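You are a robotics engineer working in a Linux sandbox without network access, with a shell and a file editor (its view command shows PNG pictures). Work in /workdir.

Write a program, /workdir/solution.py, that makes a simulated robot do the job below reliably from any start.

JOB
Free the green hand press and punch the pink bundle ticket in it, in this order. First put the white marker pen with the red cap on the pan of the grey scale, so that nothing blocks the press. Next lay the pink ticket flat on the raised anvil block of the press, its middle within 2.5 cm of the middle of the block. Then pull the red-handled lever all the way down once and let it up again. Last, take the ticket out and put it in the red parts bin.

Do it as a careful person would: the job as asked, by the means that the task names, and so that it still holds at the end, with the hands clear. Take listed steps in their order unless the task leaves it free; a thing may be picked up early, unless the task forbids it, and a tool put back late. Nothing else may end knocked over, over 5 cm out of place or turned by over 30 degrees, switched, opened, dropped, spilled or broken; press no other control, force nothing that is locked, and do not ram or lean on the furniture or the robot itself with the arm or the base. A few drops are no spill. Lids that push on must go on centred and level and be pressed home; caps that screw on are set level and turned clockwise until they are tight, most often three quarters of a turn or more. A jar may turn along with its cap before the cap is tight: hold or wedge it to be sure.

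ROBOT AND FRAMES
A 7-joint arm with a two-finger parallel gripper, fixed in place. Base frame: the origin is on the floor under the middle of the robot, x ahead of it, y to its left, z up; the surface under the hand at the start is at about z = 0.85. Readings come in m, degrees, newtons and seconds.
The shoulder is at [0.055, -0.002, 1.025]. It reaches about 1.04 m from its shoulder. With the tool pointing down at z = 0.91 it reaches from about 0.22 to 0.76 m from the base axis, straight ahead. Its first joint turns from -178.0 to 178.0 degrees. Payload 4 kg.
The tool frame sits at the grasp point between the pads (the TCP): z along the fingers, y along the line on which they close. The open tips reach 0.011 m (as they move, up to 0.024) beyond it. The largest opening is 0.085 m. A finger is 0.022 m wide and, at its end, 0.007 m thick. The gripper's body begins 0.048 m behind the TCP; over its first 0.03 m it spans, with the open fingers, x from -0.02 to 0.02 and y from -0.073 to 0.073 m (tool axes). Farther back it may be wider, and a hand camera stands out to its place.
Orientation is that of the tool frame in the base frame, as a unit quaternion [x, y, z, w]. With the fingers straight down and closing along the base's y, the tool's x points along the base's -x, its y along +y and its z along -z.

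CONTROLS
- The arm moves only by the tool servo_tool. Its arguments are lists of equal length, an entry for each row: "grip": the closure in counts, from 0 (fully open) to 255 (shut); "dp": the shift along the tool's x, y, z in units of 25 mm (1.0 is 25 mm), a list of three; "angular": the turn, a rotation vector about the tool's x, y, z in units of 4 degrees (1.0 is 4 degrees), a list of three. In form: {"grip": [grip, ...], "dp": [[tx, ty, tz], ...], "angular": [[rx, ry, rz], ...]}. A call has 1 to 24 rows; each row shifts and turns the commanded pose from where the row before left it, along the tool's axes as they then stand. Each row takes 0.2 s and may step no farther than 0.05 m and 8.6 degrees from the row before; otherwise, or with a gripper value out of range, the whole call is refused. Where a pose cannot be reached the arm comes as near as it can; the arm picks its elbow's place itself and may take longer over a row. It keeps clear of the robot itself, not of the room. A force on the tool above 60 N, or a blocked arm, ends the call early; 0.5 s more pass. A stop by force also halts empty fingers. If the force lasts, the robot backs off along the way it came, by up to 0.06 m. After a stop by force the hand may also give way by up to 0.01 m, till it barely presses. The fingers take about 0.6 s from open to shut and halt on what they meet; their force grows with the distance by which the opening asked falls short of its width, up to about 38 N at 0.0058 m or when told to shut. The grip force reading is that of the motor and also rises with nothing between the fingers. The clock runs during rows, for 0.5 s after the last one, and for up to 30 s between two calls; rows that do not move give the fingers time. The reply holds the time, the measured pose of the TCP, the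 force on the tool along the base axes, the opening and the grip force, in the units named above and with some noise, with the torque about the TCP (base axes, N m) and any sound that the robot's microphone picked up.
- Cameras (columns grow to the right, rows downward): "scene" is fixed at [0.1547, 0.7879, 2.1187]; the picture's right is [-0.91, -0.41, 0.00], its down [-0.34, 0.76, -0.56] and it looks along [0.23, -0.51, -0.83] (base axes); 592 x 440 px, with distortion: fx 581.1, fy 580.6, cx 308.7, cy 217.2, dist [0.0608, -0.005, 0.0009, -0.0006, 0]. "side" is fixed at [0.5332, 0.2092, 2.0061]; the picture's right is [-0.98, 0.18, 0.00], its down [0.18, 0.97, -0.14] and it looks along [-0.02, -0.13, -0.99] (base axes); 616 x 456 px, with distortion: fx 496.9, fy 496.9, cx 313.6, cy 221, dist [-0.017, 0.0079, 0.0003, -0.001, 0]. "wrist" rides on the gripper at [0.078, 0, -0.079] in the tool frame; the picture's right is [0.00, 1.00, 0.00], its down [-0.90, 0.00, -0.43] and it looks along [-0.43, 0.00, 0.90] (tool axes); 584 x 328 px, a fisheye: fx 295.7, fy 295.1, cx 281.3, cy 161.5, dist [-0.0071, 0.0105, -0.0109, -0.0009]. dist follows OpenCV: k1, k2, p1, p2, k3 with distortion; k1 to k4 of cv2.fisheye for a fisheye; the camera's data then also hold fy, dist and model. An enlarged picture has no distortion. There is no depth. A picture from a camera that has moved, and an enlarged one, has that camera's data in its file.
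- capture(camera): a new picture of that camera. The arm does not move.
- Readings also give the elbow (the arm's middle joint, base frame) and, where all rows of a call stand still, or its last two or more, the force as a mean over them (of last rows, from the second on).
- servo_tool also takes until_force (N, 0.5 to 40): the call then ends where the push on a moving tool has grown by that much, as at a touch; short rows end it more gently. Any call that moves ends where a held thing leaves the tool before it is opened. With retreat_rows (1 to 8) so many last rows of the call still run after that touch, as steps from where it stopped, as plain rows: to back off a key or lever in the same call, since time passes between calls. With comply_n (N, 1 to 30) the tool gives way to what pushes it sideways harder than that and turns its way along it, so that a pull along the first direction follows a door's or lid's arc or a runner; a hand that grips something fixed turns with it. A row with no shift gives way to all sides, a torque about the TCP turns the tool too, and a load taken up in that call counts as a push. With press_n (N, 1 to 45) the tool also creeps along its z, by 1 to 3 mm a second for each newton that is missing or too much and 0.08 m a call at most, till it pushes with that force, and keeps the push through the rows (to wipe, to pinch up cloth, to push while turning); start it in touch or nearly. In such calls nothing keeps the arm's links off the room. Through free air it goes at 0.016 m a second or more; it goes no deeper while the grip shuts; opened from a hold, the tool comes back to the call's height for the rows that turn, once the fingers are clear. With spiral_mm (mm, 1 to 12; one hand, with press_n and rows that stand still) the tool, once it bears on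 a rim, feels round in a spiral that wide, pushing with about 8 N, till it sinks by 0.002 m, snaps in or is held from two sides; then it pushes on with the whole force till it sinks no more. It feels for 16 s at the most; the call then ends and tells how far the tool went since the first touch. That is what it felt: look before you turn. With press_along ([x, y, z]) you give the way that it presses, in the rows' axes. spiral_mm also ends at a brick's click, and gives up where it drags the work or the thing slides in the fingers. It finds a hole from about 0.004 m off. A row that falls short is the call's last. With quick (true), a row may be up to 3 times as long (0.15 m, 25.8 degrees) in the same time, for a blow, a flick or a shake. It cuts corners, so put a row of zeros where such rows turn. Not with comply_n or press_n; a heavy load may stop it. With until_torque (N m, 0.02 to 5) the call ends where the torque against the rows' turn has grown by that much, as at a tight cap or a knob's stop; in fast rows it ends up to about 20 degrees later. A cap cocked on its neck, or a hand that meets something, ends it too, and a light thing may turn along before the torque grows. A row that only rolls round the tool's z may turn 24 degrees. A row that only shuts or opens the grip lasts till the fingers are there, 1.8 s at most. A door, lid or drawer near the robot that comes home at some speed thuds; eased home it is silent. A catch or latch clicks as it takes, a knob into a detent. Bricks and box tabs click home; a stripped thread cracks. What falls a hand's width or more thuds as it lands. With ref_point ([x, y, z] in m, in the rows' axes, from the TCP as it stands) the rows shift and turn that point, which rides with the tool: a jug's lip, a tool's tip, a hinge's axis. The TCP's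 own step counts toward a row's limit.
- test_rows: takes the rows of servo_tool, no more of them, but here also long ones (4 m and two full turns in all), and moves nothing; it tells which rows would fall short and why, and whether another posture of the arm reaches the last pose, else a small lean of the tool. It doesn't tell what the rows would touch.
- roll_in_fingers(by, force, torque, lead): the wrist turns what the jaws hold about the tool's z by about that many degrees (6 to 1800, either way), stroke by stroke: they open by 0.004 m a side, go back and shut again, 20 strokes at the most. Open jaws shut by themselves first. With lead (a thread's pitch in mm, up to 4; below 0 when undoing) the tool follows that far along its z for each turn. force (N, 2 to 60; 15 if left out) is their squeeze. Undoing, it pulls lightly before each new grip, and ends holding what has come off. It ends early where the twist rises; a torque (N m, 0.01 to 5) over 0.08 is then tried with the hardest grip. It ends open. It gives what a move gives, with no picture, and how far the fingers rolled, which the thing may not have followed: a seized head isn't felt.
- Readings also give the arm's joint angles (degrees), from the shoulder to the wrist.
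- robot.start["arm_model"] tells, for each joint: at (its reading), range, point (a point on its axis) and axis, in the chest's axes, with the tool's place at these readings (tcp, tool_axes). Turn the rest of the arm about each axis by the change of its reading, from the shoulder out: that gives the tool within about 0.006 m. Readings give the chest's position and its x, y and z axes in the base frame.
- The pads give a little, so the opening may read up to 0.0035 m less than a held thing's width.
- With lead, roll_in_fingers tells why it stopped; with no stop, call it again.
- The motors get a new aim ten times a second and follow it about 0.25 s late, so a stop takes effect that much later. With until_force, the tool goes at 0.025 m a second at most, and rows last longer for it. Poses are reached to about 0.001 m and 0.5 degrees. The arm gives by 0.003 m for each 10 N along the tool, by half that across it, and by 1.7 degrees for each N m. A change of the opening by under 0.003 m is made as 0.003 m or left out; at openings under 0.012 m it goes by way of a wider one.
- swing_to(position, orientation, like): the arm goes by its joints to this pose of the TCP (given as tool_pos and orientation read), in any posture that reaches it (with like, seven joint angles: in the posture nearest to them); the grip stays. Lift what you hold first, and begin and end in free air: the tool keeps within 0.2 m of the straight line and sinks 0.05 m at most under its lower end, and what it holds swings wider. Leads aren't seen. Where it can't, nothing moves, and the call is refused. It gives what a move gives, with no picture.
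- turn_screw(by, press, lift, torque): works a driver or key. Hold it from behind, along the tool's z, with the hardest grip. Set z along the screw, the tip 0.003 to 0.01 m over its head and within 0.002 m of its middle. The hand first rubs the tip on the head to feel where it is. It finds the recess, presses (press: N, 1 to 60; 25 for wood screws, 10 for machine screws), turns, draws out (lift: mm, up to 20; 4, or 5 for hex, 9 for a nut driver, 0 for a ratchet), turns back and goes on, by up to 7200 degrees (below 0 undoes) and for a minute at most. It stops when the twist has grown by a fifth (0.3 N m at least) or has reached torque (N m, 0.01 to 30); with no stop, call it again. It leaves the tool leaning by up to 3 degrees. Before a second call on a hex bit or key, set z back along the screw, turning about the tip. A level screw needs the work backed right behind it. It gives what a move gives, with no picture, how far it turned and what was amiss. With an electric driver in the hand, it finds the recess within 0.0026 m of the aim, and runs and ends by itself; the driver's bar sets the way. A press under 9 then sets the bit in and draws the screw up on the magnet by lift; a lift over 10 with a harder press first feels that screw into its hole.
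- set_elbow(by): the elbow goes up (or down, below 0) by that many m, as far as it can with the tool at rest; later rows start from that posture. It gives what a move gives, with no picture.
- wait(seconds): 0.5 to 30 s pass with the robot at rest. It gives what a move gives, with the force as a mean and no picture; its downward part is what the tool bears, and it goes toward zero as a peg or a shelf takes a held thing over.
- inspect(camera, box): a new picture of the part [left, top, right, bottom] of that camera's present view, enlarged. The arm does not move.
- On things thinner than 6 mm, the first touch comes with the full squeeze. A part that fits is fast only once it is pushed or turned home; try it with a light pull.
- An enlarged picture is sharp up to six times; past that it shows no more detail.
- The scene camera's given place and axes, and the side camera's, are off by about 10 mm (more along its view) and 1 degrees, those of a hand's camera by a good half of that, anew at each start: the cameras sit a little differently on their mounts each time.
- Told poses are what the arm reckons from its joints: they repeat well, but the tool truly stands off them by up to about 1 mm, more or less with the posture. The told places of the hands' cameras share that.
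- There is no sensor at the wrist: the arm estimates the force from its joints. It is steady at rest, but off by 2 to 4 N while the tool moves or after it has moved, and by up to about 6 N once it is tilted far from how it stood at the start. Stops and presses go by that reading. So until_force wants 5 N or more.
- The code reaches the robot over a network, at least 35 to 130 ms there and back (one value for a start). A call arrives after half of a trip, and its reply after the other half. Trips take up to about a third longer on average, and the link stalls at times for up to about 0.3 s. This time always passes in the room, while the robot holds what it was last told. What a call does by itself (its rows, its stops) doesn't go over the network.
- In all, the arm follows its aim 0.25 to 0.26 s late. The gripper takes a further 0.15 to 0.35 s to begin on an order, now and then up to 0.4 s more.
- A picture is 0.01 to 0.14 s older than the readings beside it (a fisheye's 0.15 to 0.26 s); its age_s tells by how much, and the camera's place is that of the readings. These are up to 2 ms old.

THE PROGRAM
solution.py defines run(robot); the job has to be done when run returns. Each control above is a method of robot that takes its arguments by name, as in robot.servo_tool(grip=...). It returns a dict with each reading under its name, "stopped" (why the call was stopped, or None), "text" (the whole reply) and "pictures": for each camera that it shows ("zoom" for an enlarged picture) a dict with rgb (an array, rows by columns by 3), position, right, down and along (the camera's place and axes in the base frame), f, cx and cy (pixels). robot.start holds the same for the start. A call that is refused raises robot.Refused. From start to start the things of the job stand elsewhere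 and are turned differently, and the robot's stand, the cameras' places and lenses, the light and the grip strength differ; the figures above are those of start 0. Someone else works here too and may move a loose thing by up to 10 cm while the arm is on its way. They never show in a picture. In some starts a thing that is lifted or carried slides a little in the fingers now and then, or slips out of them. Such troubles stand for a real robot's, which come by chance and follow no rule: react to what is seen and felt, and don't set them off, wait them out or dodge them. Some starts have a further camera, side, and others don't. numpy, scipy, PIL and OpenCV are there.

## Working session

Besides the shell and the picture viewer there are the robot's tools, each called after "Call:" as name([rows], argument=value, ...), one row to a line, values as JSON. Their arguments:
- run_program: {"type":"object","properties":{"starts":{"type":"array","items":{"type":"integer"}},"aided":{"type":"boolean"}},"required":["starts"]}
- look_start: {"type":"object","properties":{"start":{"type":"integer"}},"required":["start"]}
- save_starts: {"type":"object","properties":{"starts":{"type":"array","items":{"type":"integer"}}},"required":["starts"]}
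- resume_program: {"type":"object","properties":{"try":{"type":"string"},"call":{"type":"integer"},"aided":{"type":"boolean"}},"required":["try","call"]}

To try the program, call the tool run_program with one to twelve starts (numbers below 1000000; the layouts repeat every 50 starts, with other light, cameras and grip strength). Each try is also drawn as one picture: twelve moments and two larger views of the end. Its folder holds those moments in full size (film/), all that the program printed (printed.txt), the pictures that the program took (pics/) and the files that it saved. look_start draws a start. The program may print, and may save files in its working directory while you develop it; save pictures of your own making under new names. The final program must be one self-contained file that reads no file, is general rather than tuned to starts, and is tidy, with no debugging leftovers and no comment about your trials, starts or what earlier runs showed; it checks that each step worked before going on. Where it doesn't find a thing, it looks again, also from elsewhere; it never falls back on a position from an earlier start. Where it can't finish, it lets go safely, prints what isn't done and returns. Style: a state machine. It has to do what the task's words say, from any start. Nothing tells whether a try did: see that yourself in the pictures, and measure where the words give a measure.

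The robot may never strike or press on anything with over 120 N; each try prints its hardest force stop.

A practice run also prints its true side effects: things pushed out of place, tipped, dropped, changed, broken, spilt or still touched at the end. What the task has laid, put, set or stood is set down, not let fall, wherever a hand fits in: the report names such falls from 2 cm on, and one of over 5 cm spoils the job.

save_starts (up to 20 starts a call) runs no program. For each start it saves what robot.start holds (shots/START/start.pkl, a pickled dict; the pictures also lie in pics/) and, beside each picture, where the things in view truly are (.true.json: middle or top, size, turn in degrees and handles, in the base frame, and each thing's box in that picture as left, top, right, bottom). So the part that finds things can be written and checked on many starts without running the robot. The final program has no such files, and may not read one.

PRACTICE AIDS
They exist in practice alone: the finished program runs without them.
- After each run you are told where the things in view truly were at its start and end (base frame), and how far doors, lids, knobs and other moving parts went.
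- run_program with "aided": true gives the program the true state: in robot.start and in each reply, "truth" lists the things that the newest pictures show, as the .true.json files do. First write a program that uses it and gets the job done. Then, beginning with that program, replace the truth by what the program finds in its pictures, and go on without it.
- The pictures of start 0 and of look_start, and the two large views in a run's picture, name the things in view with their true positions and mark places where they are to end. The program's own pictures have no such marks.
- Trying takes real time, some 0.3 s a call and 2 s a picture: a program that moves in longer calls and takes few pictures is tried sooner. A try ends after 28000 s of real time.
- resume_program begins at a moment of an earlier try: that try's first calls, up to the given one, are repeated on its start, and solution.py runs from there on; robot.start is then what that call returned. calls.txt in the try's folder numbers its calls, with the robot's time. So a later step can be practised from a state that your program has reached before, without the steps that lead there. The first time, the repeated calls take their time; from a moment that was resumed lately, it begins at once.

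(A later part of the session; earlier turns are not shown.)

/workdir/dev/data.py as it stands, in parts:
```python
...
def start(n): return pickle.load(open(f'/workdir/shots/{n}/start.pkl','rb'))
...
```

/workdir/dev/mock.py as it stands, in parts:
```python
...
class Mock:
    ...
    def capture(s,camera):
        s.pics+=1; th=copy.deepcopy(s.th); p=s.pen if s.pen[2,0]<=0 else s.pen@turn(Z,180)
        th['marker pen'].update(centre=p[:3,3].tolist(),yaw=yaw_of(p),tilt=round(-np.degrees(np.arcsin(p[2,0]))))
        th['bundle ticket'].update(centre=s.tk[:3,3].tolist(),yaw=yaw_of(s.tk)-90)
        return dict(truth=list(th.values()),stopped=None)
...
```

```bash
cd /workdir && awk '/deliberate drop/{f=1} f' runs/030_start12/log.txt | grep -v '^   fit\|touch' | head -90; ls runs/030_start12
```

```text
TROUBLE deliberate drop at [  11. -287.  302.]
   sound 136 heard: thud
TROUBLE bin_ticket deliberate
STATE recover call 136 t 256.8
STATE find_ticket call 137 t 258.4
   begin 139 4 of 104 q [ 22  11  10  94   4  50 -14] cpu 0.2
  pic 140 #159 wrist t 262.5 
   find ticket shown 1.0 matched 0.971 at [  21 -295    1] yaw 97 tilt 1 cpu 0.1
STATE slide_ticket call 140 t 262.5
   plan cpu 1.3
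   begin 142 0 of 2 q [17 42  0 68 13 73 77] cpu 0.1
  pic 143 #163 wrist t 270.3 
   drag 150 [  20.2 -292.7  -82.5] -> [  75.  -276.5  -82.5]
  pic 151 #172 wrist t 280.4 
   stop 156 stopped in row 2: the held thing left the tool; the commanded pose is now the measured one
   drag 158 [  73.9 -278.3  -82.4] -> [  95.  -266.5  -67.5]
  pic 159 #181 wrist t 290.1 
   drag 166 [  95.7 -268.2  -65.2] -> [  95.  -256.5  -52.5]
  pic 167 #190 wrist t 299.2 
   stop 172 stopped in row 2: the held thing left the tool; the commanded pose is now the measured one
   drag 174 [  96.4 -262.9  -56.8] -> [  95.  -256.5  -45. ]
  pic 175 #199 wrist t 308.4 
   drag 182 [  95.4 -259.   -51.6] -> [  95.  -256.5  -45. ]
  pic 183 #208 wrist t 316.6 
   stop 188 stopped in row 2: the held thing left the tool; the commanded pose is now the measured one
   drag 190 [  95.9 -256.9  -48.5] -> [  95.  -256.5  -30. ]
  pic 191 #217 wrist t 325.9 
   drag 198 [  95.5 -256.9  -35. ] -> [  95.  -256.5  -22.5]
  pic 199 #226 wrist t 334.7 
   stop 205 stopped in row 2: the held thing left the tool; the commanded pose is now the measured one
   drag 207 [  95.6 -254.   -24.3] -> [ 110.  -261.5   -7.5]
  pic 208 #236 wrist t 344.8 
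   drag 215 [ 113.  -258.3   -4.8] -> [ 110.  -231.5   -7.5]
  pic 216 #245 wrist t 354.1 
   drag 223 [ 112.6 -232.9   -6.3] -> [ 115.  -196.5   -7.5]
  pic 224 #254 wrist t 362.8 
   drag 231 [ 117.  -197.5   -7.5] -> [ 120.  -161.5   -7.5]
  pic 232 #263 wrist t 371.5 
   drag 239 [ 123.2 -163.4   -7.3] -> [ 120.  -131.5   -7.5]
STATE find_ticket call 239 t 380.1
   begin 242 38 of 104 q [  7  31  -3  67 -24  64  91] cpu 0.2
  pic 243 #275 wrist t 386.2 
   find ticket shown 1.0 matched 1.0 at [ 124 -133    2] yaw 173 tilt 1 cpu 0.1
STATE slide_ticket call 243 t 386.2
   plan cpu 1.2
   begin 246 1 of 2 q [ 22  47   1  60  -1  56 -27] cpu 0.1
  pic 247 #280 wrist t 396.2 
   stop 252 stopped in row 2: the held thing left the tool; the commanded pose is now the measured one
   drag 254 [ 122.  -135.7   -7.2] -> [ 130.  -101.5  -15. ]
  pic 255 #289 wrist t 406.6 
   drag 262 [ 132.1 -103.4  -16.7] -> [140.  -61.5 -15. ]
  pic 263 #298 wrist t 416.0 
   drag 270 [142.4 -63.8 -14.8] -> [140.  -56.5 -15. ]
STATE find_ticket call 270 t 423.9
   begin 272 44 of 104 q [ 28  26   3  79   3  39 -30] cpu 0.2
  pic 273 #309 wrist t 427.6 
   find ticket shown 1.0 matched 1.0 at [144 -57   4] yaw 165 tilt 0 cpu 0.1
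STATE slide_ticket call 273 t 427.6
   plan cpu 1.0
   begin 274 1 of 2 q [ 27  47   3  63  -4  44 -38] cpu 0.1
  pic 275 #312 wrist t 430.9 
   drag 282 [142.9 -55.3 -15. ] -> [150.  -41.5 -15. ]
STATE find_ticket call 282 t 439.8
   begin 284 44 of 104 q [ 29  28   4  76   2  41 -31] cpu 0.2
  pic 285 #323 wrist t 443.6 
   find ticket shown 1.0 matched 1.0 at [153 -45   0] yaw 165 tilt 0 cpu 0.1
STATE slide_ticket call 285 t 443.6
   plan cpu 1.1
STATE free_ticket call 285 t 443.6
   plan cpu 1.1
   begin 288 312 of 624 q [ 23  64   2  16  -2 100 -22] cpu 0.7
   go [ 103 -119   44] [ 103 -119   -3] lean 0
   go [ 103 -119   -1] [105 -79  -1] lean 0
STATE find_ticket call 292 t 464.0
   begin 294 5 of 104 q [ 21  44  -1  40 -10  72  25] cpu 0.2
  pic 295 #334 wrist t 469.4 
   find ticket shown 1.0 matched 1.0 at [165 -25   0] yaw 155 tilt 0 cpu 0.1
STATE slide_ticket call 295 t 469.4
   plan cpu 1.0
STATE free_ticket call 295 t 469.4
   plan cpu 1.0
   begin 298 439 of 624 q [ 19  48   5  52 -19  66 -40] cpu 0.7
   go [121 -97  43] [121 -97  -3] lean 20
   go [121 -98   1] [130 -38   1] lean 20
STATE find_ticket call 302 t 491.6
   begin 305 5 of 104 q [21 49 -5 31 -6 76 22] cpu 0.2
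  pic 306 #346 wrist t 498.4 
   find ticket shown 1.0 matched 1.0 at [187   4   3] yaw 146 tilt 1 cpu 0.1
STATE slide_ticket call 306 t 498.4
   plan cpu 0.9
calls.txt
film
film.png
log.txt
map140.png
map243.png
map273.png
map285.png
map295.png
map306.png
map322.png
map340.png
map355.png
map370.png
map43.png
pics
printed.txt
shots.txt
solution.py
```

```bash
cd /workdir && grep -n -B8 -A4 'stop.*60\|stop ' runs/030_start9/log.txt | tail -40; echo ------; grep -n -B8 -A4 'stop ' runs/030_start21/log.txt | tail -40
```

```text
157-   drag 234 [-102.2 -105.8   50.6] -> [-150.   -68.5   52.5]
158-  pic 235 #267 wrist t 384.3 
159-   fit ticket shown 0.76 matched 1.0 at [-147  -69    1] yaw 53 tilt 0
160-   touch 238 True left 8.2 F [-0.5  1.4  1.3]
161-   drag 242 [-146.6  -68.9   53.1] -> [-195.   -28.5   52.5]
162-  pic 243 #276 wrist t 394.1 
163-   fit ticket shown 0.769 matched 1.0 at [-194  -27    1] yaw 53 tilt 0
164-   touch 246 True left 8.3 F [-0.3  1.9  2.2]
165:   stop 247 stopped in row 5: the force on the tool passed its limit at 60 N (the readings are from after the stop); the commanded pose is now the measured one
166-   drag 249 [-193.8  -27.2   53.4] -> [-195.   -23.5   30. ]
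167-  pic 250 #284 wrist t 402.6 
168-   fit ticket shown 0.99 matched 1.0 at [-193  -27    1] yaw 53 tilt 0
169-   touch 253 True left 8.2 F [-0.1 -0.4  2.2]
170:   stop 255 stopped in row 2: the held thing left the tool; the commanded pose is now the measured one
171-   drag 257 [-192.6  -27.1   53.2] -> [-195.   -23.5   30. ]
172-  pic 258 #293 wrist t 413.2 
173-   fit ticket shown 1.0 matched 1.0 at [-196  -27    1] yaw 44 tilt 0
174-   touch 261 True left 8.5 F [-1.6 -0.4  1.7]
175:   stop 263 stopped in row 2: the held thing left the tool; the commanded pose is now the measured one
176-   drag 265 [-196.5  -26.6   44.1] -> [-195.   -18.5   22.5]
177-  pic 266 #302 wrist t 423.4 
178-   fit ticket shown 0.933 matched 1.0 at [-197  -20    1] yaw 30 tilt 0
179-   touch 269 True left 8.3 F [-0.5  0.2  1.6]
180-   drag 273 [-197.2  -20.5   30.2] -> [-195.    -3.5    7.5]
181-  pic 274 #311 wrist t 433.6 
182-   fit ticket shown 0.923 matched 1.0 at [-196   -5    1] yaw 9 tilt 0
183-   touch 277 True left 8.2 F [-1.   0.5  2.2]
184:   stop 279 stopped in row 2: the held thing left the tool; the commanded pose is now the measured one
185-   drag 281 [-196.4   -5.2    8.6] -> [-195.    41.5    0. ]
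186-  pic 282 #320 wrist t 443.6 
187-   fit ticket shown 0.933 matched 1.0 at [-193   35    1] yaw -2 tilt 0
188-   touch 285 True left 7.8 F [0.9 0.2 0. ]
------
177-   fit ticket shown 1.0 matched 0.98 at [ -83 -226    1] yaw 64 tilt 0
178-STATE slide_ticket call 196 t 397.6
179-   plan cpu 0.8
180-   begin 197 1 of 2 q [13 27  0 95  0 58 51] cpu 0.1
181-  pic 198 #228 wrist t 402.2 
182-   fit ticket shown 1.0 matched 0.962 at [ -82 -227    1] yaw 64 tilt 0
183-   touch 201 True left 8.7 F [-1.8 -1.2  1.6]
184:   stop 203 stopped in row 2: the held thing left the tool; the commanded pose is now the measured one
185-   drag 205 [ -82.5 -227.    63.6] -> [ -70.  -220.5   52.5]
186-  pic 206 #237 wrist t 411.2 
187-   fit ticket shown 0.962 matched 0.9 at [ -73 -220    1] yaw 52 tilt 0
188-   touch 209 True left 8.5 F [-0.9 -2.8  0.8]
189:   stop 211 stopped in row 2: the held thing left the tool; the commanded pose is now the measured one
190-   drag 213 [ -73.  -220.3   51.6] -> [ -70.  -210.5   45. ]
191-  pic 214 #246 wrist t 419.3 
192-   fit ticket shown 0.962 matched 0.91 at [ -71 -216    1] yaw 46 tilt 0
193-   touch 217 True left 8.7 F [-2.5 -1.7  3.2]
194:   stop 219 stopped in row 2: the held thing left the tool; the commanded pose is now the measured one
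195-   drag 221 [ -70.6 -216.    46. ] -> [ -70.  -200.5   37.5]
196-  pic 222 #255 wrist t 427.6 
197-   fit ticket shown 0.952 matched 0.909 at [ -71 -207    1] yaw 40 tilt 0
198-   touch 225 True left 8.4 F [-1.1 -0.6  3.1]
199:   stop 227 stopped in row 2: the held thing left the tool; the commanded pose is now the measured one
200-   drag 229 [ -70.7 -207.4   39.9] -> [ -75.  -180.5   22.5]
201-  pic 230 #264 wrist t 436.8 
202-   fit ticket shown 0.952 matched 0.929 at [ -72 -185    1] yaw 22 tilt 0
203-   touch 233 True left 8.0 F [-1.2 -1.6  0.7]
204-   drag 237 [ -72.5 -184.6   21.6] -> [ -85.  -140.5   22.5]
205-  pic 238 #273 wrist t 446.8 
206-   fit ticket shown 0.885 matched 0.989 at [ -85 -142    1] yaw 23 tilt 0
207-   touch 241 True left 8.3 F [-2.2 -0.7  3. ]
208-   drag 245 [ -84.7 -142.4   23. ] -> [ -80.  -135.5   37.5]
209-  pic 246 #282 wrist t 456.9 
210-   fit ticket shown 0.962 matched 0.99 at [ -81 -141    1] yaw 30 tilt 0
211-   touch 249 True left 9.1 F [-0.8 -1.5  2.8]
212:   stop 250 stopped in row 5: the force on the tool passed its limit at 60 N (the readings are from after the stop); the commanded pose is now the measured one
213-   drag 252 [ -80.8 -140.5   30.5] -> [ -85.  -125.5   45. ]
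214-  pic 253 #290 wrist t 464.8 
215-   fit ticket shown 0.904 matched 0.968 at [ -80 -140    1] yaw 31 tilt 0
216-   touch 256 True left 9.2 F [-1.6  0.   2.1]
```

```bash
cd /workdir && cat src/30_sight.py
```

```text
# ---------------------------------------------------------------- pictures

def ramp(value, no, yes):
    """Runs from -1 at `no` to 1 at `yes`."""
    return np.clip(2 * (value - no) / (yes - no) - 1, -1, 1)


def all_of(*scores):
    return np.minimum.reduce(scores)


class Picture:
    """A picture as colour scores (1 for yes, -1 for no, NaN where hidden), with its camera."""

    def __init__(self, data, camera, casts, hiding_balls=()):
        """`casts` gathers the camera's colour cast, as the bench's wood shows it each time."""
        self.camera = camera
        self.fisheye = data.get("model") == "fisheye"
        self.focal = np.array([data["f"], data.get("fy", data["f"])])
        self.centre = np.array([data["cx"], data["cy"]])
        self.distortion = np.array(data.get("dist", np.zeros(5)))
        rgb = cv2.GaussianBlur(np.float32(data["rgb"]), (0, 0), 0.7)
        logs = np.log(rgb + 8)
        blue = logs[..., 2] - logs[..., 1]
        warm = logs[..., 0] - logs[..., 1] + 0.42 * blue  # on wood, alike in shade and glare
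        lit = (np.abs(warm - 0.1) < 0.15) & (rgb[..., 0] > 60)
        yellowest = np.percentile(blue[lit], 3) if lit.mean() > 0.2 else 0
        if yellowest < -0.2:
            sample = warm[lit & (blue < yellowest + 0.08)]
            casts.append((np.median(sample) - 0.085, 0.8 * (yellowest + 0.38)))
        cast = np.float32(np.median(casts or [(0, 0)], axis=0))
        burnt = rgb[..., 0] > 248
        burnt_wood = np.clip(-10 * blue, 0, 1)
        warm, blue = warm - cast[0], blue - cast[1]
        wood = all_of(ramp(np.abs(warm - 0.085), 0.11, 0.03), ramp(blue, 0.06, -0.04))
        pink = all_of(ramp(warm, 0.0, 0.08), ramp(blue - 0.2 * np.minimum(warm, 0.3), -0.07, 0.07))
        self.scores = {
            "green": all_of(ramp(warm, 0.02, -0.18), ramp(blue, 0.14, 0.02)),
            "grey": all_of(ramp(np.abs(warm + 0.02), 0.1, 0.02), ramp(blue, -0.2, -0.05)),
            "red": all_of(ramp(warm, 0.15, 0.55), ramp(blue, 0.14, 0.04)),
            "pink": np.maximum(pink, 0.6 * ramp(rgb[..., ::2].min(axis=2), 225, 250) - 0.4),
            "wood": np.where(burnt & (warm < 0.085), burnt_wood, wood)}
        hidden = np.uint8(rgb.max(axis=2) < 5)
        for *centre, radius in hiding_balls:
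            size = self.focal[0] * (radius + 0.004) / np.linalg.norm(centre - camera[:3, 3])
            pixel = self.project(np.array(centre))
            if np.abs(pixel).max() < 2000:
                cv2.circle(hidden, np.round(pixel).astype(int).tolist(), int(1.1 * size), 1, -1)
        for score in self.scores.values():
            score[hidden > 0] = np.nan

    def project(self, points, camera=None):
        x, y, z = np.moveaxis(carry(inv(self.camera if camera is None else camera), points), -1, 0)
        k = self.distortion
        if self.fisheye:
            radius = np.hypot(x, y) + 1e-9
            angle = np.arctan2(radius, z)
            bend = np.polyval([*k[::-1], 1], np.minimum(angle, 1.3) ** 2)
            plane = np.stack([x, y], -1) * (angle * bend / radius)[..., None]
        else:
            x, y = x / np.maximum(z, 1e-3), y / np.maximum(z, 1e-3)
            square = np.minimum(x * x + y * y, 1)
            bend = np.polyval([k[4], k[1], k[0], 1], square) + 2 * (k[2] * y + k[3] * x)
            plane = np.stack([x * bend + k[3] * square, y * bend + k[2] * square], -1)
        return plane * self.focal + self.centre

    def sample(self, colour, pixels):
        """The colour's score at a two-dimensional array of pixels."""
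        return cv2.remap(self.scores[colour], np.float32(np.clip(pixels, -9, 9999)), None,
                         cv2.INTER_LINEAR, borderValue=np.nan)


# ---------------------------------------------------------------- finding things by their shapes

def corners(block, rounding=0.0):
    """Corner points of a block whose upright edges may be rounded."""
    low, high = np.array(block)
    arc = np.radians(np.linspace(0, 90, 5 if rounding else 1))
    inset = rounding * (1 - np.column_stack([np.cos(arc), np.sin(arc)]))
    ring = np.vstack([(low + high)[:2] / 2 + sign * ((high - low)[:2] / 2 - inset)
                      for sign in product((-1, 1), (-1, 1))])
    return np.array([(*point, z) for point in ring for z in (low[2], high[2])])


def pebble(block, radius):
    """Points at the corners of a block all of whose edges are rounded."""
    low, high = np.array(block)
    ball = unit([d for d in product((-1, 0, 1), repeat=3) if any(d)])
    return (corners((low + radius, high - radius))[:, None] + radius * ball).reshape(-1, 3)


def rod(block, radius):
    """Points round the two ends of a cylinder that is as long in x as the block."""
    return np.array([(x, radius * np.cos(a), radius * np.sin(a))
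                     for x, *_ in block for a in np.radians(range(0, 360, 20))])


def patch(block, margin=0.0):
    """Points spread over a block's top or, with a margin, over a band that wide round it."""
    (x0, y0, _), (x1, y1, z) = block
    x, y = np.meshgrid(np.arange(x0 - margin + 0.001, x1 + margin, 0.002),
                       np.arange(y0 - margin + 0.001, y1 + margin, 0.002))
    keep = ((x0 < x) & (x < x1) & (y0 < y) & (y < y1)) != (margin > 0)
    return np.column_stack([x[keep], y[keep], np.full(keep.sum(), z)])


# How far x, y, z and the turns about them may be off a first guess.
LEVEL = 0.03, 0.03, 0, 0, 0, 10
ANY_WAY = 0.03, 0.03, 0.02, 15, 15, 10
MOUNT_PLAY = 0.004, 0.004, 0.008, 0.45, 0.45, 0.45

# The shares are those of the outline that can show, and of that part which lies on an edge.
Fit = namedtuple("Fit", "pose shown matched correction")


class Shape:
    """How a thing looks: the convex parts that have its colour, and coloured level patches.

    A patch is (colour, weight, points); a weight under zero means that the colour is absent.
    The patches look alike after a turn by `period`. The thing is sought in each of its `rests`:
    these are poses over a spot on the bench, each with the least score that its patches need.
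    """

    def __init__(self, name, colour, parts, patches, cell, least_match, period=360,
                 rests=((np.eye(4), 0.3),), freedom=LEVEL):
        self.name, self.colour, self.parts, self.patches = name, colour, parts, patches
        self.cell, self.least_match, self.period = cell, least_match, period
        self.rests, self.freedom = rests, freedom

    def find(self, pictures, around, radius):
        """The fit of the thing within `radius` of a point, or None if it is not there."""
        fits = []
        for rest, least_score in self.rests:
            spot, score = self.search(pictures, around, radius, rest)
            if score > least_score:
                fits += [self.fit(pictures, spot @ turn(Z, yaw) @ rest, self.freedom, 4 * self.cell)
                         for yaw in range(0, 360, self.period)]
            if any(fit.matched > 0.9 and self.convinces(fit) for fit in fits):
                break
        return max(filter(self.convinces, fits), key=lambda fit: fit.matched, default=None)

    def lying(self, pictures, pose, tilt, height):
        """The pose fitted anew as level, if it is within that tilt and height of a level rest."""
        for rest, _ in self.rests:
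            guess = level(*pose[:2, 3], yaw_of(pose)) @ rest
            if tilt_of(rest) < 1 and tilt_of(pose) < tilt and gap(guess, pose)[0] < height:
                return self.fit(pictures, guess, LEVEL).pose
        return None

    def convinces(self, fit):
        return fit.shown > 0.3 and fit.matched > self.least_match

    def search(self, pictures, around, radius, rest):
        """The level pose on the bench near a point that suits the patches best, and its score."""
        pad = int(max(np.hypot(*points.T[:2]).max() for *_, points in self.patches) / self.cell) + 2
        reach = int(radius / self.cell) + pad
        cells = np.moveaxis(np.indices((2 * reach + 1,) * 2) - reach, 0, -1)
        grid = (*around[:2], BENCH_Z) + self.cell * np.dstack([cells, 0 * cells[..., 0]])
        layers = []
        for colour, _, points in self.patches:
            height = carry(rest, points)[:, 2].mean()
            seen = [p.sample(colour, p.project(grid + height * Z)) for p in pictures]
            layers.append(np.nansum(seen, axis=0) / len(pictures))
        within = np.hypot(*cells.T) <= reach - pad
        edges = (np.arange(-pad, pad + 2) - 0.5) * self.cell
        pose, score = None, -np.inf
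        for yaw in np.arange(0, self.period, 7.5):
            total = 0
            for layer, (_, weight, points) in zip(layers, self.patches):
                turned = carry(turn(Z, yaw) @ rest, points)
                kernel = np.histogram2d(*turned.T[:2], [edges, edges])[0]
                total += cv2.filter2D(layer, -1, kernel * weight / len(points))
            total = np.where(within, total, -np.inf)
            if total.max() > score:
                place = grid[np.unravel_index(total.argmax(), total.shape)]
                pose, score = shift(place) @ turn(Z, yaw), total.max()
        return pose, score

    def outline(self, pose, eye):
        """Points of the silhouette as seen from above, and its direction at each of them."""
        def flatten(points):
            rays = carry(pose, points) - eye
            return rays[:, :2] / np.maximum(-rays[:, 2:], 0.01)

        hulls = [ConvexHull(flatten(part)) for part in self.parts]
        points, directions = [], []
        for part, hull in zip(self.parts, hulls):
            ring = part[hull.vertices]
            for a, b in zip(ring, np.roll(ring, -1, axis=0)):
                count = max(1, round(np.linalg.norm(b - a) / self.cell))
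                points.append(a + np.outer(np.arange(count) + 0.5, b - a) / count)
                directions.append(np.tile(unit(b - a), (count, 1)))
        points, directions = np.vstack(points), np.vstack(directions)
        flat = np.column_stack([flatten(points), np.ones(len(points))])
        outer = np.all([(flat @ hull.equations.T).max(axis=1) > -1e-6 for hull in hulls], axis=0)
        return points[outer], directions[outer]

    def edges(self, picture, camera, pose, reach):
        """Pairs points of the outline with colour edges up to `reach` metres beside them.

        Gives the points, the outline's normals, where the edges are, and how many of how many
        points can show.
        """
        points, directions = self.outline(pose, camera[:3, 3])
        pixels = picture.project(carry(pose, points), camera)
        tangents = picture.project(carry(pose, points + 1e-4 * directions), camera) - pixels
        normals = unit(tangents[:, ::-1] * (-1, 1))
        span = max(3.0, reach * picture.focal[0] / np.linalg.norm(pose[:3, 3] - camera[:3, 3]))
        steps = np.arange(-span - 2, span + 2.1, 0.25)
        profiles = picture.sample(self.colour, pixels[:, None] + steps[:, None] * normals[:, None])
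        drops = -10 * ndimage.gaussian_filter1d(profiles, 4, axis=1, order=1, truncate=2.5)
        shown = np.isfinite(drops[:, len(steps) // 2])
        drops = np.nan_to_num(drops)
        best = np.argmax(drops * (1 - 0.3 * (steps / span) ** 2), axis=1)
        found = shown & (drops[np.arange(len(best)), best] > 0.5) & (np.abs(steps[best]) < span)
        targets = pixels + steps[best, None] * normals
        return points[found], normals[found], targets[found], shown.sum(), len(points)

    def fit(self, pictures, guess, freedom, reach=0.015, camera_freedom=np.zeros(6)):
        """Moves the guess till its outline lies on the pictures' edges.

        With a camera freedom the pictures' cameras are corrected too, all alike. Blur makes a
        coloured area look a little larger or smaller; that swell is fitted as well.
        """
        spread = np.array([*freedom, *camera_freedom, 1.0])
        free = spread > 0

        def unpack(scaled):
            values = np.zeros(len(spread))
            values[free] = scaled * spread[free]
            moved = shift(values[:3]) @ guess @ turn(values[3:6], 1)
            return moved, shift(values[6:9]) @ turn(values[9:12], 1), values[12]

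        def misses(scaled, pairings):
            pose, correction, swell = unpack(scaled)
            return np.concatenate([
                np.sum((picture.project(carry(pose, points), picture.camera @ correction)
                        - targets) * normals, axis=1) + swell
                for picture, (points, normals, targets, *_) in zip(pictures, pairings)])

        scaled = np.zeros(free.sum())
        for share, tolerance in ((1, 3), (0.6, 2), (0.3, 1), (0.15, 0.7), (0.15, 0.7)):
            pose, correction, _ = unpack(scaled)
            pairings = [self.edges(p, p.camera @ correction, pose, share * reach) for p in pictures]
            for _ in range(3):
                now = misses(scaled, pairings)
                slopes = np.column_stack([(misses(scaled + 1e-3 * step, pairings) - now) / 1e-3
                                          for step in np.eye(len(scaled))])
                weighted = slopes.T / (tolerance ** 2 + now ** 2) / 4
                scaled -= np.linalg.solve(weighted @ slopes + np.eye(len(scaled)),
                                          weighted @ now + scaled)
        pose, correction, _ = unpack(scaled)
        shown, total = np.sum([pairing[3:] for pairing in pairings], axis=0)
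        matched = np.sum(np.abs(misses(scaled, pairings)) < 1.5)
        return Fit(pose, shown / total, matched / max(shown, 1), correction)


def bin_walls():
    """The bin's side walls, back wall and low front wall."""
    (x, y), z, t = BIN_HALF, BIN_HEIGHT, BIN_FLOOR
    return [((-x, -y, 0), (x, t - y, z)), ((-x, y - t, 0), (x, y, z)),
            ((-x, -y, 0), (t - x, y, z)), ((x - t, -y, 0), (x, y, BIN_FRONT))]


ON_BENCH, ON_ANVIL = (shift((z + TICKET_THICKNESS / 2) * Z) for z in (0, ANVIL_TOP))
LEANING = [shift(half * np.sin(np.radians(tilt)) * Z) @ turn(axis, tilt)
           for half, axis in zip(TICKET_HALF, (Y, X)) for tilt in (30, 55)]
WEDGED = shift((ANVIL_TOP + 0.017) * Z) @ turn(Y, -13)
PRESS = Shape(
    "press", "green", [pebble(block, 0.004) for block in (PRESS_BASE, PRESS_ANVIL, *PRESS_CHEEKS)],
    [("green", 1, patch(PRESS_BASE)), ("green", -0.5, patch(PRESS_BASE, 0.015))],
    cell=0.005, least_match=0.45, period=180)
SCALE = Shape(
    "scale", "grey", [corners(SCALE_TOP, 0.0135)],
    [("grey", 0.6, patch(SCALE_TOP)), ("grey", -0.6, patch(SCALE_TOP, 0.015)),
     ("green", 0.3, patch(SCALE_DISPLAY))],
    cell=0.006, least_match=0.6)
BIN = Shape(
    "bin", "red", [corners(block) for block in (BIN_BOTTOM, *bin_walls())],
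    [("red", 0.4, patch(BIN_BOTTOM)), ("red", 0.8, patch(BIN_BLOCK)),
     ("red", -0.2, patch(BIN_BLOCK, 0.02))],
    cell=0.008, least_match=0.6, period=180)
TICKET = Shape(
    "ticket", "pink", [corners(TICKET_BLOCK)],
    [("pink", 1, patch(TICKET_BLOCK)), ("pink", -0.5, patch(TICKET_BLOCK, 0.012))],
    cell=0.004, least_match=0.5, period=180, freedom=ANY_WAY,
    rests=[(ON_BENCH, 0.4), (ON_ANVIL, 0.4), *((rest, 0.75) for rest in LEANING)])
PEN = Shape(
    "pen", "red", [rod(PEN_CAP, 0.009), rod(PEN_PLUG, 0.008)],
    [("red", 0.4, patch(PEN_CAP)), ("grey", 0.4, patch(PEN_BODY)), ("red", 0.3, patch(PEN_PLUG)),
     ("red", -0.2, patch(PEN_CAP, 0.008)), ("red", -0.2, patch(PEN_PLUG, 0.008))],
    cell=0.003, least_match=0.4, freedom=(0.02, 0.02, 0.02, 0, 15, 10),
    rests=[(shift((PAN_MIDDLE[2] + PEN_RADIUS) * Z), 0.3), (shift(PEN_RADIUS * Z), 0.3),
           (WEDGED, 0.3)])


class Eyes:
    """Takes pictures, and keeps what is known of the cameras."""

    def __init__(self, robot, arm):
        self.robot, self.arm = robot, arm
        pictures = robot.start["pictures"]
        self.fixed = sorted(set(pictures) - {"wrist"})
        self.mount = inv(arm.pose) @ self.camera_of(pictures["wrist"])
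        self.correction = np.eye(4)
        self.casts = {name: [] for name in pictures}

    @staticmethod
    def camera_of(data):
        return frame(data["position"], data["along"], data["right"])

    def take(self, name="wrist"):
        data = self.robot.capture(camera=name)["pictures"][name]
        camera, balls = self.camera_of(data), self.arm.balls()
        if name != "wrist":
            return Picture(data, camera, self.casts[name])
        balls = np.delete(balls, np.s_[len(finger_balls(0)):len(hand_balls(0))], axis=0)
        return Picture(data, camera @ self.correction, self.casts[name],
                       np.column_stack([carry(self.arm.pose, balls[:, :3]), balls[:, 3]]))

    def calibrate(self, pictures, press):
        """Fits the press and the way the hand's camera sits to pictures from several sides."""
        fit = PRESS.fit(pictures, press, LEVEL, 0.015, MOUNT_PLAY)
        if not PRESS.convinces(fit):
            raise Trouble("the pictures of the press do not agree")
        self.correction = self.correction @ fit.correction
        for picture in pictures:
            picture.camera = picture.camera @ fit.correction
        return fit.pose


# ---------------------------------------------------------------- the bench top

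class Bench:
    """Map of the bench in the press frame: its edges, and where it is bare."""

    CELL, LOW, HIGH = 0.002, np.array([-0.5, -0.9]), np.array([0.4, 0.35])

    def __init__(self, press, pictures):
        xs, ys = (np.arange(a, b, self.CELL) for a, b in zip(self.LOW, self.HIGH))
        self.cells = np.dstack(np.meshgrid(xs, ys, 0.0, indexing="ij"))
        self.press, self.points = press, carry(press, self.cells)
        self.bare = np.zeros(self.cells.shape[:2])
        wood = np.nansum([self._note(picture) for picture in pictures], axis=0)
        leftward = wood[(-0.28 < xs) & (xs < -0.07)].sum(axis=0) * (ys > 0)
        forward = wood[:, (-0.25 < ys) & (ys < 0.05)].sum(axis=1) * (xs < -0.1)
        self.left = ys[np.cumsum(leftward).argmax()] + self.CELL / 2
        self.front = xs[np.cumsum(forward).argmin()] + self.CELL / 2
        if not (0.06 < self.left < 0.3 and -0.48 < self.front < -0.2):
            raise Trouble("the bench's edges do not show")
        self.free = None
        self.update()

    def _note(self, picture):
        """Lets a picture vote on each cell that neither the ticket nor a tall red thing hides.

        Steep views and new ones count most.
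        """
        pixels = picture.project(self.points)
        wood, grey, pink, red = (picture.sample(colour, pixels)
                                 for colour in ("wood", "grey", "pink", "red"))
        steepness = unit(picture.camera[:3, 3] - self.points)[..., 2]
        weight = np.clip((steepness - 0.55) / 0.45, 0, 1) ** 2
        ticket = (weight > 0) & ndimage.binary_dilation(pink > 0, iterations=2)
        wood[ticket | (red > 0.5) | (weight == 0)] = np.nan
        vote = weight * (wood - 0.3 - np.maximum(grey, 0))
        self.bare = np.where(np.isnan(vote), self.bare + 1e-4 * ticket,
                             (1 - 0.2 * weight) * self.bare + vote)
        return wood

    def update(self, picture=None, ticket=None):
        """Takes in a further picture, and that nothing else stands where the ticket lies."""
        if picture:
            self._note(picture)
        if ticket is not None:
            self.bare[self._under(ticket, TICKET_BLOCK, 0.004)] = 1
        taken = (self.bare <= 0) & (self.inside(self.cells) > 0.008)
        taken = ndimage.binary_opening(taken, iterations=2) | self._under(self.press, PRESS_BASE)
        taken |= ndimage.binary_closing(taken, np.ones((3, 3)), iterations=7)
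        self.free = self.CELL * (ndimage.distance_transform_edt(~taken)
                                 - ndimage.distance_transform_edt(taken) - 1)

    def _under(self, pose, block, margin=0.0):
        beyond = np.abs(carry(inv(pose), self.points) - np.mean(block, axis=0))
        return (beyond < np.ptp(block, axis=0) / 2 + margin)[..., :2].all(axis=-1)

    def heights(self, known):
        """A map of heights: those of the known blocks, and a safe guess for other things."""
        strange = self.free < 0
        for pose, block in known:
            strange &= ~self._under(pose, block, 0.012)
        heights = LOW_CLUTTER * ndimage.binary_dilation(strange, np.ones((5, 5)), iterations=2)
        for pose, block in known:
            heights = np.maximum(heights, block[1][2] * self._under(pose, block, 0.002))
        return heights

    def relief(self, heights):
        """A function that gives the distance of points from what a map of heights shows."""
        layers = [(top, self.CELL * ndimage.distance_transform_edt(heights < top))
                  for top in np.unique(heights[heights > 0])]

        def distance(points):
            points = carry(inv(self.press), points)
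            return np.min([np.hypot(self.read(chart, points), np.maximum(points[..., 2] - top, 0))
                           for top, chart in layers], axis=0)

        return distance

    def read(self, chart, points, order=0):
        """A map's values at points of the press frame."""
        cells = np.moveaxis((points[..., None, :2] - self.LOW) / self.CELL, -1, 0)
        return ndimage.map_coordinates(chart, cells, order=order, mode="nearest")[..., 0]

    def distance(self, points):
        """Distance from the nearest thing that stands on the bench."""
        return self.read(self.free, points, order=1)

    def clearance(self, places):
        """Free distance round the ticket's outline at each place (x, y, yaw)."""
        cos, sin = np.cos(np.radians(places[..., 2])), np.sin(np.radians(places[..., 2]))
        outline = [(x, y) for x in (-1, 1) for y in np.linspace(-1, 1, 13)]
        outline += [(x, y) for y in (-1, 0, 1) for x in np.linspace(-0.75, 0.75, 7)]
        least = np.inf
        for x, y in outline * TICKET_HALF:
            offset = np.stack([cos * x - sin * y, sin * x + cos * y], axis=-1)
            least = np.minimum(least, self.distance(places[..., :2] + offset))
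        return least

    def inside(self, places):
        """Distance inward from the bench's left or front edge."""
        return np.minimum(self.left - places[..., 1], places[..., 0] - self.front)
```

```bash
cd /workdir && sed -n '240,256p' runs/030_start9/calls.txt | cut -c1-400; echo; sed -n '244,258p' runs/030_start21/calls.txt | cut -c1-400; cat src/10_base.py; grep -l 'passed its limit' runs/*/log.txt
```

```text
240 392.4 s servo_tool
241 393.2 s servo_tool
242 394.1 s servo_tool
243 394.2 s capture
244 395.6 s servo_tool
245 396.8 s servo_tool
246 398.8 s servo_tool
247 400.2 s servo_tool
248 401.2 s servo_tool
249 402.6 s servo_tool
250 402.7 s capture
251 404.1 s servo_tool
252 405.4 s servo_tool
253 407.3 s servo_tool
254 410.7 s servo_tool
255 411.6 s servo_tool
256 412.4 s servo_tool

244 456.1 s servo_tool
245 456.9 s servo_tool
246 457.0 s capture
247 458.1 s servo_tool
248 459.2 s servo_tool
249 461.1 s servo_tool
250 462.6 s servo_tool
251 463.6 s servo_tool
252 464.8 s servo_tool
253 464.8 s capture
254 466.1 s servo_tool
255 467.2 s servo_tool
256 469.1 s servo_tool
257 471.7 s servo_tool
258 472.7 s servo_tool
"""Frees the hand press, punches the bundle ticket in it and puts the ticket in the bin.

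Poses are 4x4 matrices in the robot's base frame, lengths are in metres and angles in degrees.
The press frame has its origin on the bench under the die, x toward the back of the press,
y to its left and z up.
"""
from collections import Counter, namedtuple
from contextlib import suppress
from enum import Enum, auto
from itertools import product

import cv2
import numpy as np
from scipy import ndimage
from scipy.spatial import ConvexHull
from scipy.spatial.transform import Rotation

BENCH_Z, LOW_CLUTTER, TALL_CLUTTER = 0.85, 0.06, 0.21
FULL_OPENING = 0.085
X, Y, Z = np.eye(3)

# Shapes of the things, each in its own frame; a block is (lowest corner, highest corner).
PRESS_BASE = (-0.095, -0.05, 0.0), (0.095, 0.05, 0.016)
PRESS_ANVIL = (-0.051, -0.045, 0.0), (0.019, 0.045, 0.040)
PRESS_CHEEKS = [((0.022, y - 0.006, 0.0), (0.078, y + 0.006, 0.096)) for y in (-0.021, 0.021)]
PRESS_BOLTS = [((-0.084, y - 0.007, 0.0), (-0.07, y + 0.007, 0.026)) for y in (-0.038, 0.038)]
ANVIL_TOP = PRESS_ANVIL[1][2]
ANVIL_MIDDLE = np.mean(PRESS_ANVIL, axis=0)[:2]

LEVER_PIVOT = np.array([0.045, 0.0, 0.075])
LEVER_REST, LEVER_TRAVEL, LEVER_LENGTH, LEVER_GRIP = 67.6, 55.0, 0.28, 0.245

PEN_HALF, PEN_RADIUS = 0.0675, 0.009
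PEN_CAP, PEN_BODY, PEN_PLUG = (((a, -0.008, 0.0), (b, 0.008, 0.0)) for a, b in (
    (-PEN_HALF, -0.022), (-0.018, 0.058), (0.06, PEN_HALF)))

TICKET_HALF, TICKET_THICKNESS = np.array([0.038, 0.0635]), 0.002
TICKET_BLOCK = (*-TICKET_HALF, -TICKET_THICKNESS / 2), (*TICKET_HALF, TICKET_THICKNESS / 2)

SCALE_TOP = (-0.1075, -0.0825, 0.009), (0.1075, 0.0825, 0.018)
SCALE_DISPLAY = (-0.1, -0.03, 0.0), (-0.072, 0.03, 0.018)
SCALE_KEY = (-0.096, -0.065, 0.0), (-0.076, -0.045, 0.03)
PAN_MIDDLE, PAN_HALF = np.array([0.018, 0.0, 0.018]), 0.07

BIN_HALF, BIN_HEIGHT, BIN_FRONT, BIN_FLOOR = np.array([0.1175, 0.075]), 0.125, 0.073, 0.004
BIN_BOTTOM, BIN_BLOCK = (((*-BIN_HALF, 0.0), (*BIN_HALF, z)) for z in (BIN_FLOOR, BIN_HEIGHT))


class Trouble(Exception):
    """A step did not work out."""


# ---------------------------------------------------------------- geometry

def unit(vector):
    vector = np.asarray(vector, float)
    return vector / np.maximum(np.linalg.norm(vector, axis=-1, keepdims=True), 1e-12)


def shift(*offset):
    matrix = np.eye(4)
    matrix[:3, 3] = np.ravel(offset)
    return matrix


def turn(axis, degrees):
    matrix = np.eye(4)
    matrix[:3, :3] = Rotation.from_rotvec(np.multiply(axis, degrees), degrees=True).as_matrix()
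    return matrix


def frame(position, z, x):
    """The pose at `position` with this z axis and an x axis as near to `x` as can be."""
    z = unit(z)
    x = unit(x - z * np.dot(x, z))
    matrix = shift(position)
    matrix[:3, :3] = np.column_stack([x, np.cross(z, x), z])
    return matrix


def level(x, y, yaw, z=BENCH_Z):
    return shift(x, y, z) @ turn(Z, yaw)


def yaw_of(pose):
    return np.degrees(np.arctan2(pose[1, 0], pose[0, 0]))


def tilt_of(pose):
    return np.degrees(np.arccos(np.clip(pose[2, 2], -1, 1)))


def wrap(angle, period=180.0):
    return (angle + period / 2) % period - period / 2


def inv(pose):
    return np.linalg.inv(pose)


def carry(pose, points):
    return np.asarray(points, float) @ np.swapaxes(pose[..., :3, :3], -1, -2) + (
        pose[:3, 3] if pose.ndim == 2 else pose[..., None, :3, 3])


def gap(a, b):
    """Distance and angle between two poses."""
    angle = Rotation.from_matrix(a[:3, :3].T @ b[:3, :3]).magnitude()
    return np.linalg.norm(a[:3, 3] - b[:3, 3]), np.degrees(angle)


def blend(a, b, share):
    spin = Rotation.from_matrix(a[:3, :3].T @ b[:3, :3]).as_rotvec(degrees=True)
    pose = a @ turn(spin, share)
    pose[:3, 3] += share * (b[:3, 3] - a[:3, 3])
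    return pose


def subdivide(poses, step, degrees):
    """Poses along the given ones, the first left out, none too far from the one before."""
    fine = []
    for a, b in zip(poses, poses[1:]):
        distance, angle = gap(a, b)
        count = max(1, int(np.ceil(max(distance / step, angle / degrees))))
        fine += [blend(a, b, (i + 1) / count) for i in range(count)]
    return fine


def lever_pose(pulled):
    """Frame of the lever in the press frame: origin on the pivot, x along the lever."""
    return shift(LEVER_PIVOT) @ turn(Y, LEVER_REST - pulled - 180)


runs/015_start17/log.txt
runs/016_start18/log.txt
runs/020_start20/log.txt
runs/030_start21/log.txt
runs/030_start9/log.txt
```

View /workdir/runs/030_start12/map140.png

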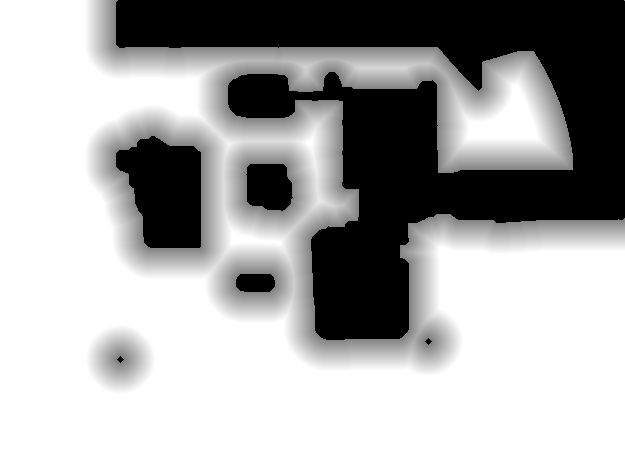

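```bash
cd /workdir && for r in 015_start17 016_start18 020_start20; do echo == $r; grep -B4 -A2 'passed its limit' runs/$r/log.txt | cut -c1-200; done; grep -c '   drag' runs/02[5-9]*/log.txt runs/030*/log.txt | awk -F: '{s+=$2} END{print s}'; grep -n 'begin' runs/030_start9/log.txt | sed -n '10,30p'; ls runs/030_start9/pics | sed -n '1,200p' | tr '\n' ' '
```

```text
== 015_start17
   drag 190 [ -77.3 -217.9  -81.7] -> [ -75.  -168.5  -90. ]
  pic 191 #218 wrist t 323.8 pen [-152 -365   26] -45/54 | ticket [ -78 -171    1] -1/0
   fit ticket shown 0.923 matched 0.906 at [ -76 -170    1] yaw 89 tilt 0 ERR [ 1.  -1.5  0.  -0.1]
   touch 194 True left 8.7 F [-0.1 -0.5  0. ]
   stop 195 stopped in row 10: the force on the tool passed its limit at 60 N (the readings are from after the stop); the commanded pose is now the measured one
   drag 197 [ -76.4 -170.2  -91.3] -> [ -65.  -133.5 -105. ]
  pic 198 #226 wrist t 332.4 pen [-152 -365   26] -45/54 | ticket [ -74 -152    1] -10/0
== 016_start18
   begin 102 0 of 2 q [ 49  37   0  77   1  66 117] cpu 0.4
  pic 103 #121 wrist t 194.6 pen [-151 -357   27] -44/18 | ticket [-128   79    1] 76/0
   fit ticket shown 0.962 matched 0.99 at [-129   81    1] yaw 166 tilt 0 ERR [ 1.9 -1.6  0.   0.3]
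   touch 106 True left 8.2 F [-0.3  0.6 -0.4]
   stop 107 stopped in row 5: the force on the tool passed its limit at 60 N (the readings are from after the stop); the commanded pose is now the measured one
   drag 109 [-129.1   81.1  -14.1] -> [-175.   101.5  -15. ]
  pic 110 #129 wrist t 203.0 pen [-151 -357   27] -44/18 | ticket [-127   79    1] 76/0
== 020_start20
   drag 609 [-164.7  -65.2   61. ] -> [-195.   -25.5   52.5]
  pic 610 #691 wrist t 906.0 pen [-153 -363   26] -44/54 | ticket [-190  -27    1] 140/0
   fit ticket shown 0.962 matched 1.0 at [-191  -27    1] yaw 50 tilt 0 ERR [ 0.4 -0.2  0.  -0.1]
   touch 613 True left 8.7 F [2.3 1.7 2.6]
   stop 614 stopped in row 11: the force on the tool passed its limit at 60 N (the readings are from after the stop); the commanded pose is now the measured one
   drag 616 [-190.6  -26.9   49.9] -> [-195.   -20.5   30. ]
  pic 617 #699 wrist t 914.2 pen [-153 -363   26] -44/54 | ticket [-193  -25    1] 130/0
886
62:   begin 75 0 of 1 q [ 74  55 -12  95 -86 -82 -57] cpu 0.1
64:   begin 88 10 of 27 q [46 24 -1 84  5 49 99] cpu 0.3
69:   begin 95 0 of 2 q [ -1  37  -7  96 -90  84 -25] cpu 0.4
72:   begin 109 10 of 27 q [ 46  24  -1  84   4  49 100] cpu 0.4
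77:   begin 113 2 of 6 q [ 80  49   0  89  88  72 134] cpu 0.4
86:   begin 124 88 of 216 q [ 22  -6 -12  97  -8  64 -35] cpu 1.0
92:   begin 129 4 of 104 q [ 44   3   5 103  19  55 -47] cpu 0.2
95:   begin 131 4 of 96 q [ 33  18   7  80   2  73 -26] cpu 0.2
101:   begin 135 3 of 104 q [ 29  16  -2 104   1  59  58] cpu 0.3
107:   begin 141 6 of 104 q [  3  16  -3  87 -26  76  91] cpu 0.2
113:   begin 146 0 of 2 q [  -9   46  -64   89 -137  -73   16] cpu 0.3
193:   begin 293 0 of 6 q [  79   66  -34   70  -80 -104  -42] cpu 0.3
203:   begin 304 88 of 216 q [ 10  -6 -22  97 -10  64 -32] cpu 1.0
208:   begin 314 4 of 104 q [ 4 17  2 70  0 68 -2] cpu 0.2
212:   begin 317 4 of 104 q [ 14 -12  -2 112   8  56 -20] cpu 0.2
000_scene.json 000_scene.png 000_side.json 000_side.png 000_wrist.json 000_wrist.png 002_scene.json 002_scene.png 007_wrist.json 007_wrist.png 016_wrist.json 016_wrist.png 020_wrist.json 020_wrist.png 024_wrist.json 024_wrist.png 029_wrist.json 029_wrist.png 039_wrist.json 039_wrist.png 045_wrist.json 045_wrist.png 048_scene.json 048_scene.png 050_wrist.json 050_wrist.png 060_wrist.json 060_wrist.png 070_wrist.json 070_wrist.png 080_wrist.json 080_wrist.png 088_wrist.json 088_wrist.png 112_wrist.json 112_wrist.png 137_wrist.json 137_wrist.png 142_wrist.json 142_wrist.png 160_wrist.json 160_wrist.png 163_wrist.json 163_wrist.png 174_wrist.json 174_wrist.png 180_wrist.json 180_wrist.png 188_wrist.json 188_wrist.png 197_wrist.json 197_wrist.png 206_wrist.json 206_wrist.png 214_wrist.json 214_wrist.png 223_wrist.json 223_wrist.png 231_wrist.json 231_wrist.png 240_wrist.json 240_wrist.png 248_wrist.json 248_wrist.png 257_wrist.json 257_wrist.png 265_wrist.json 265_wrist.png 274_wrist.json 274_wrist.png 282_wrist.json 282_wrist.png 289_wrist.json 289_wrist.png 298_wrist.json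 298_wrist.png 306_wrist.json 306_wrist.png 315_wrist.json 315_wrist.png 323_wrist.json 323_wrist.png 332_wrist.json 332_wrist.png 336_wrist.json 336_wrist.png 349_wrist.json 349_wrist.png 359_wrist.json 359_wrist.png 362_wrist.json 362_wrist.png 
```

View /workdir/runs/030_start38/film.png

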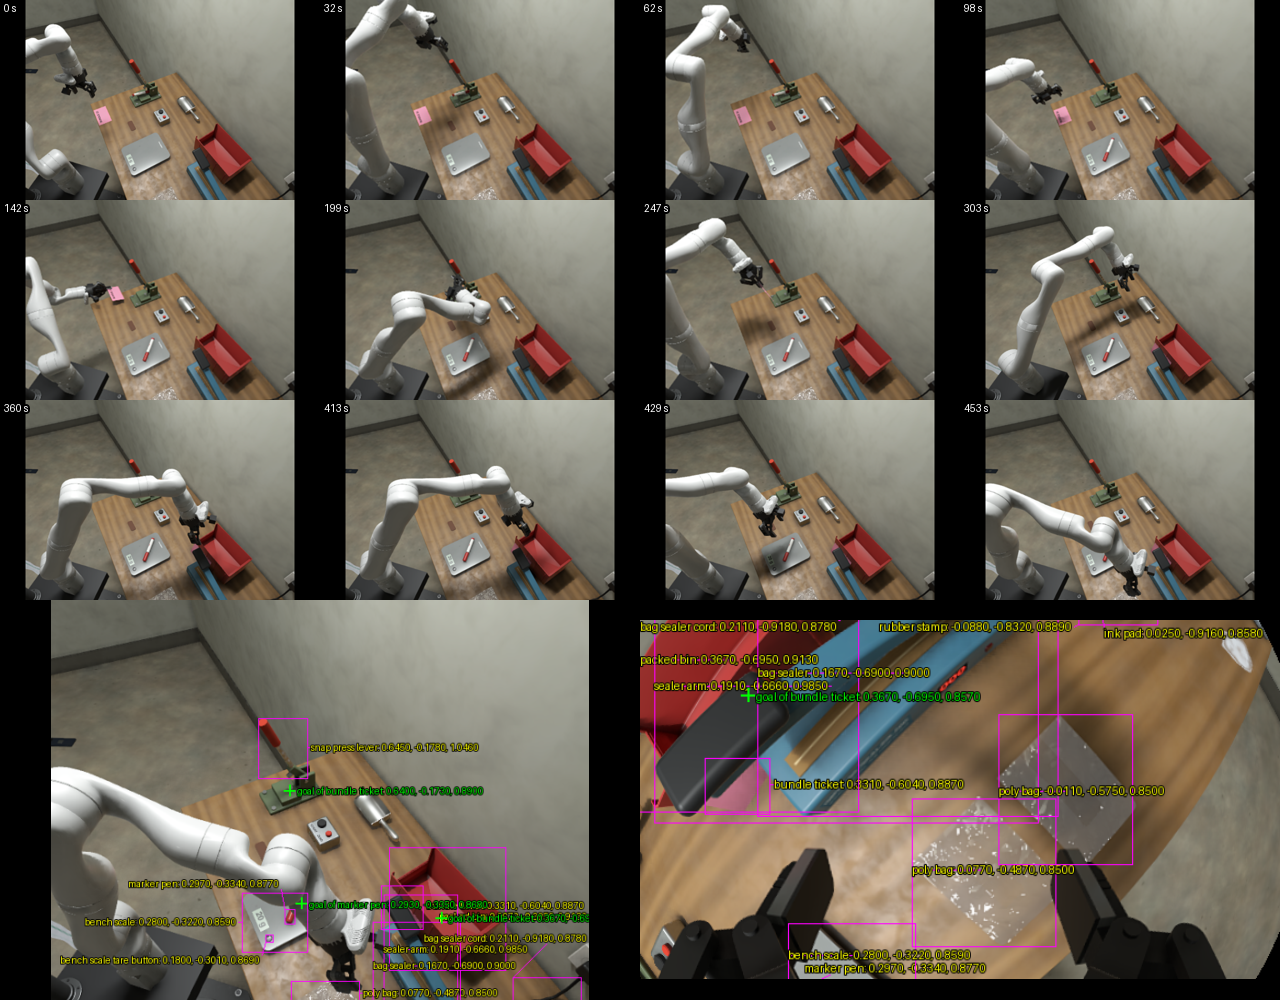

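```bash
cd /workdir && cp solution.py /tmp/drops_build.py && cat > solution.py <<'EOF'
def run(robot):
    print(robot.start["text"][:900])
    for cam in ("scene", "side"):
        try:
            robot.capture(camera=cam)
        except Exception as e:
            print(e)
EOF
```

```text
(no output)
```

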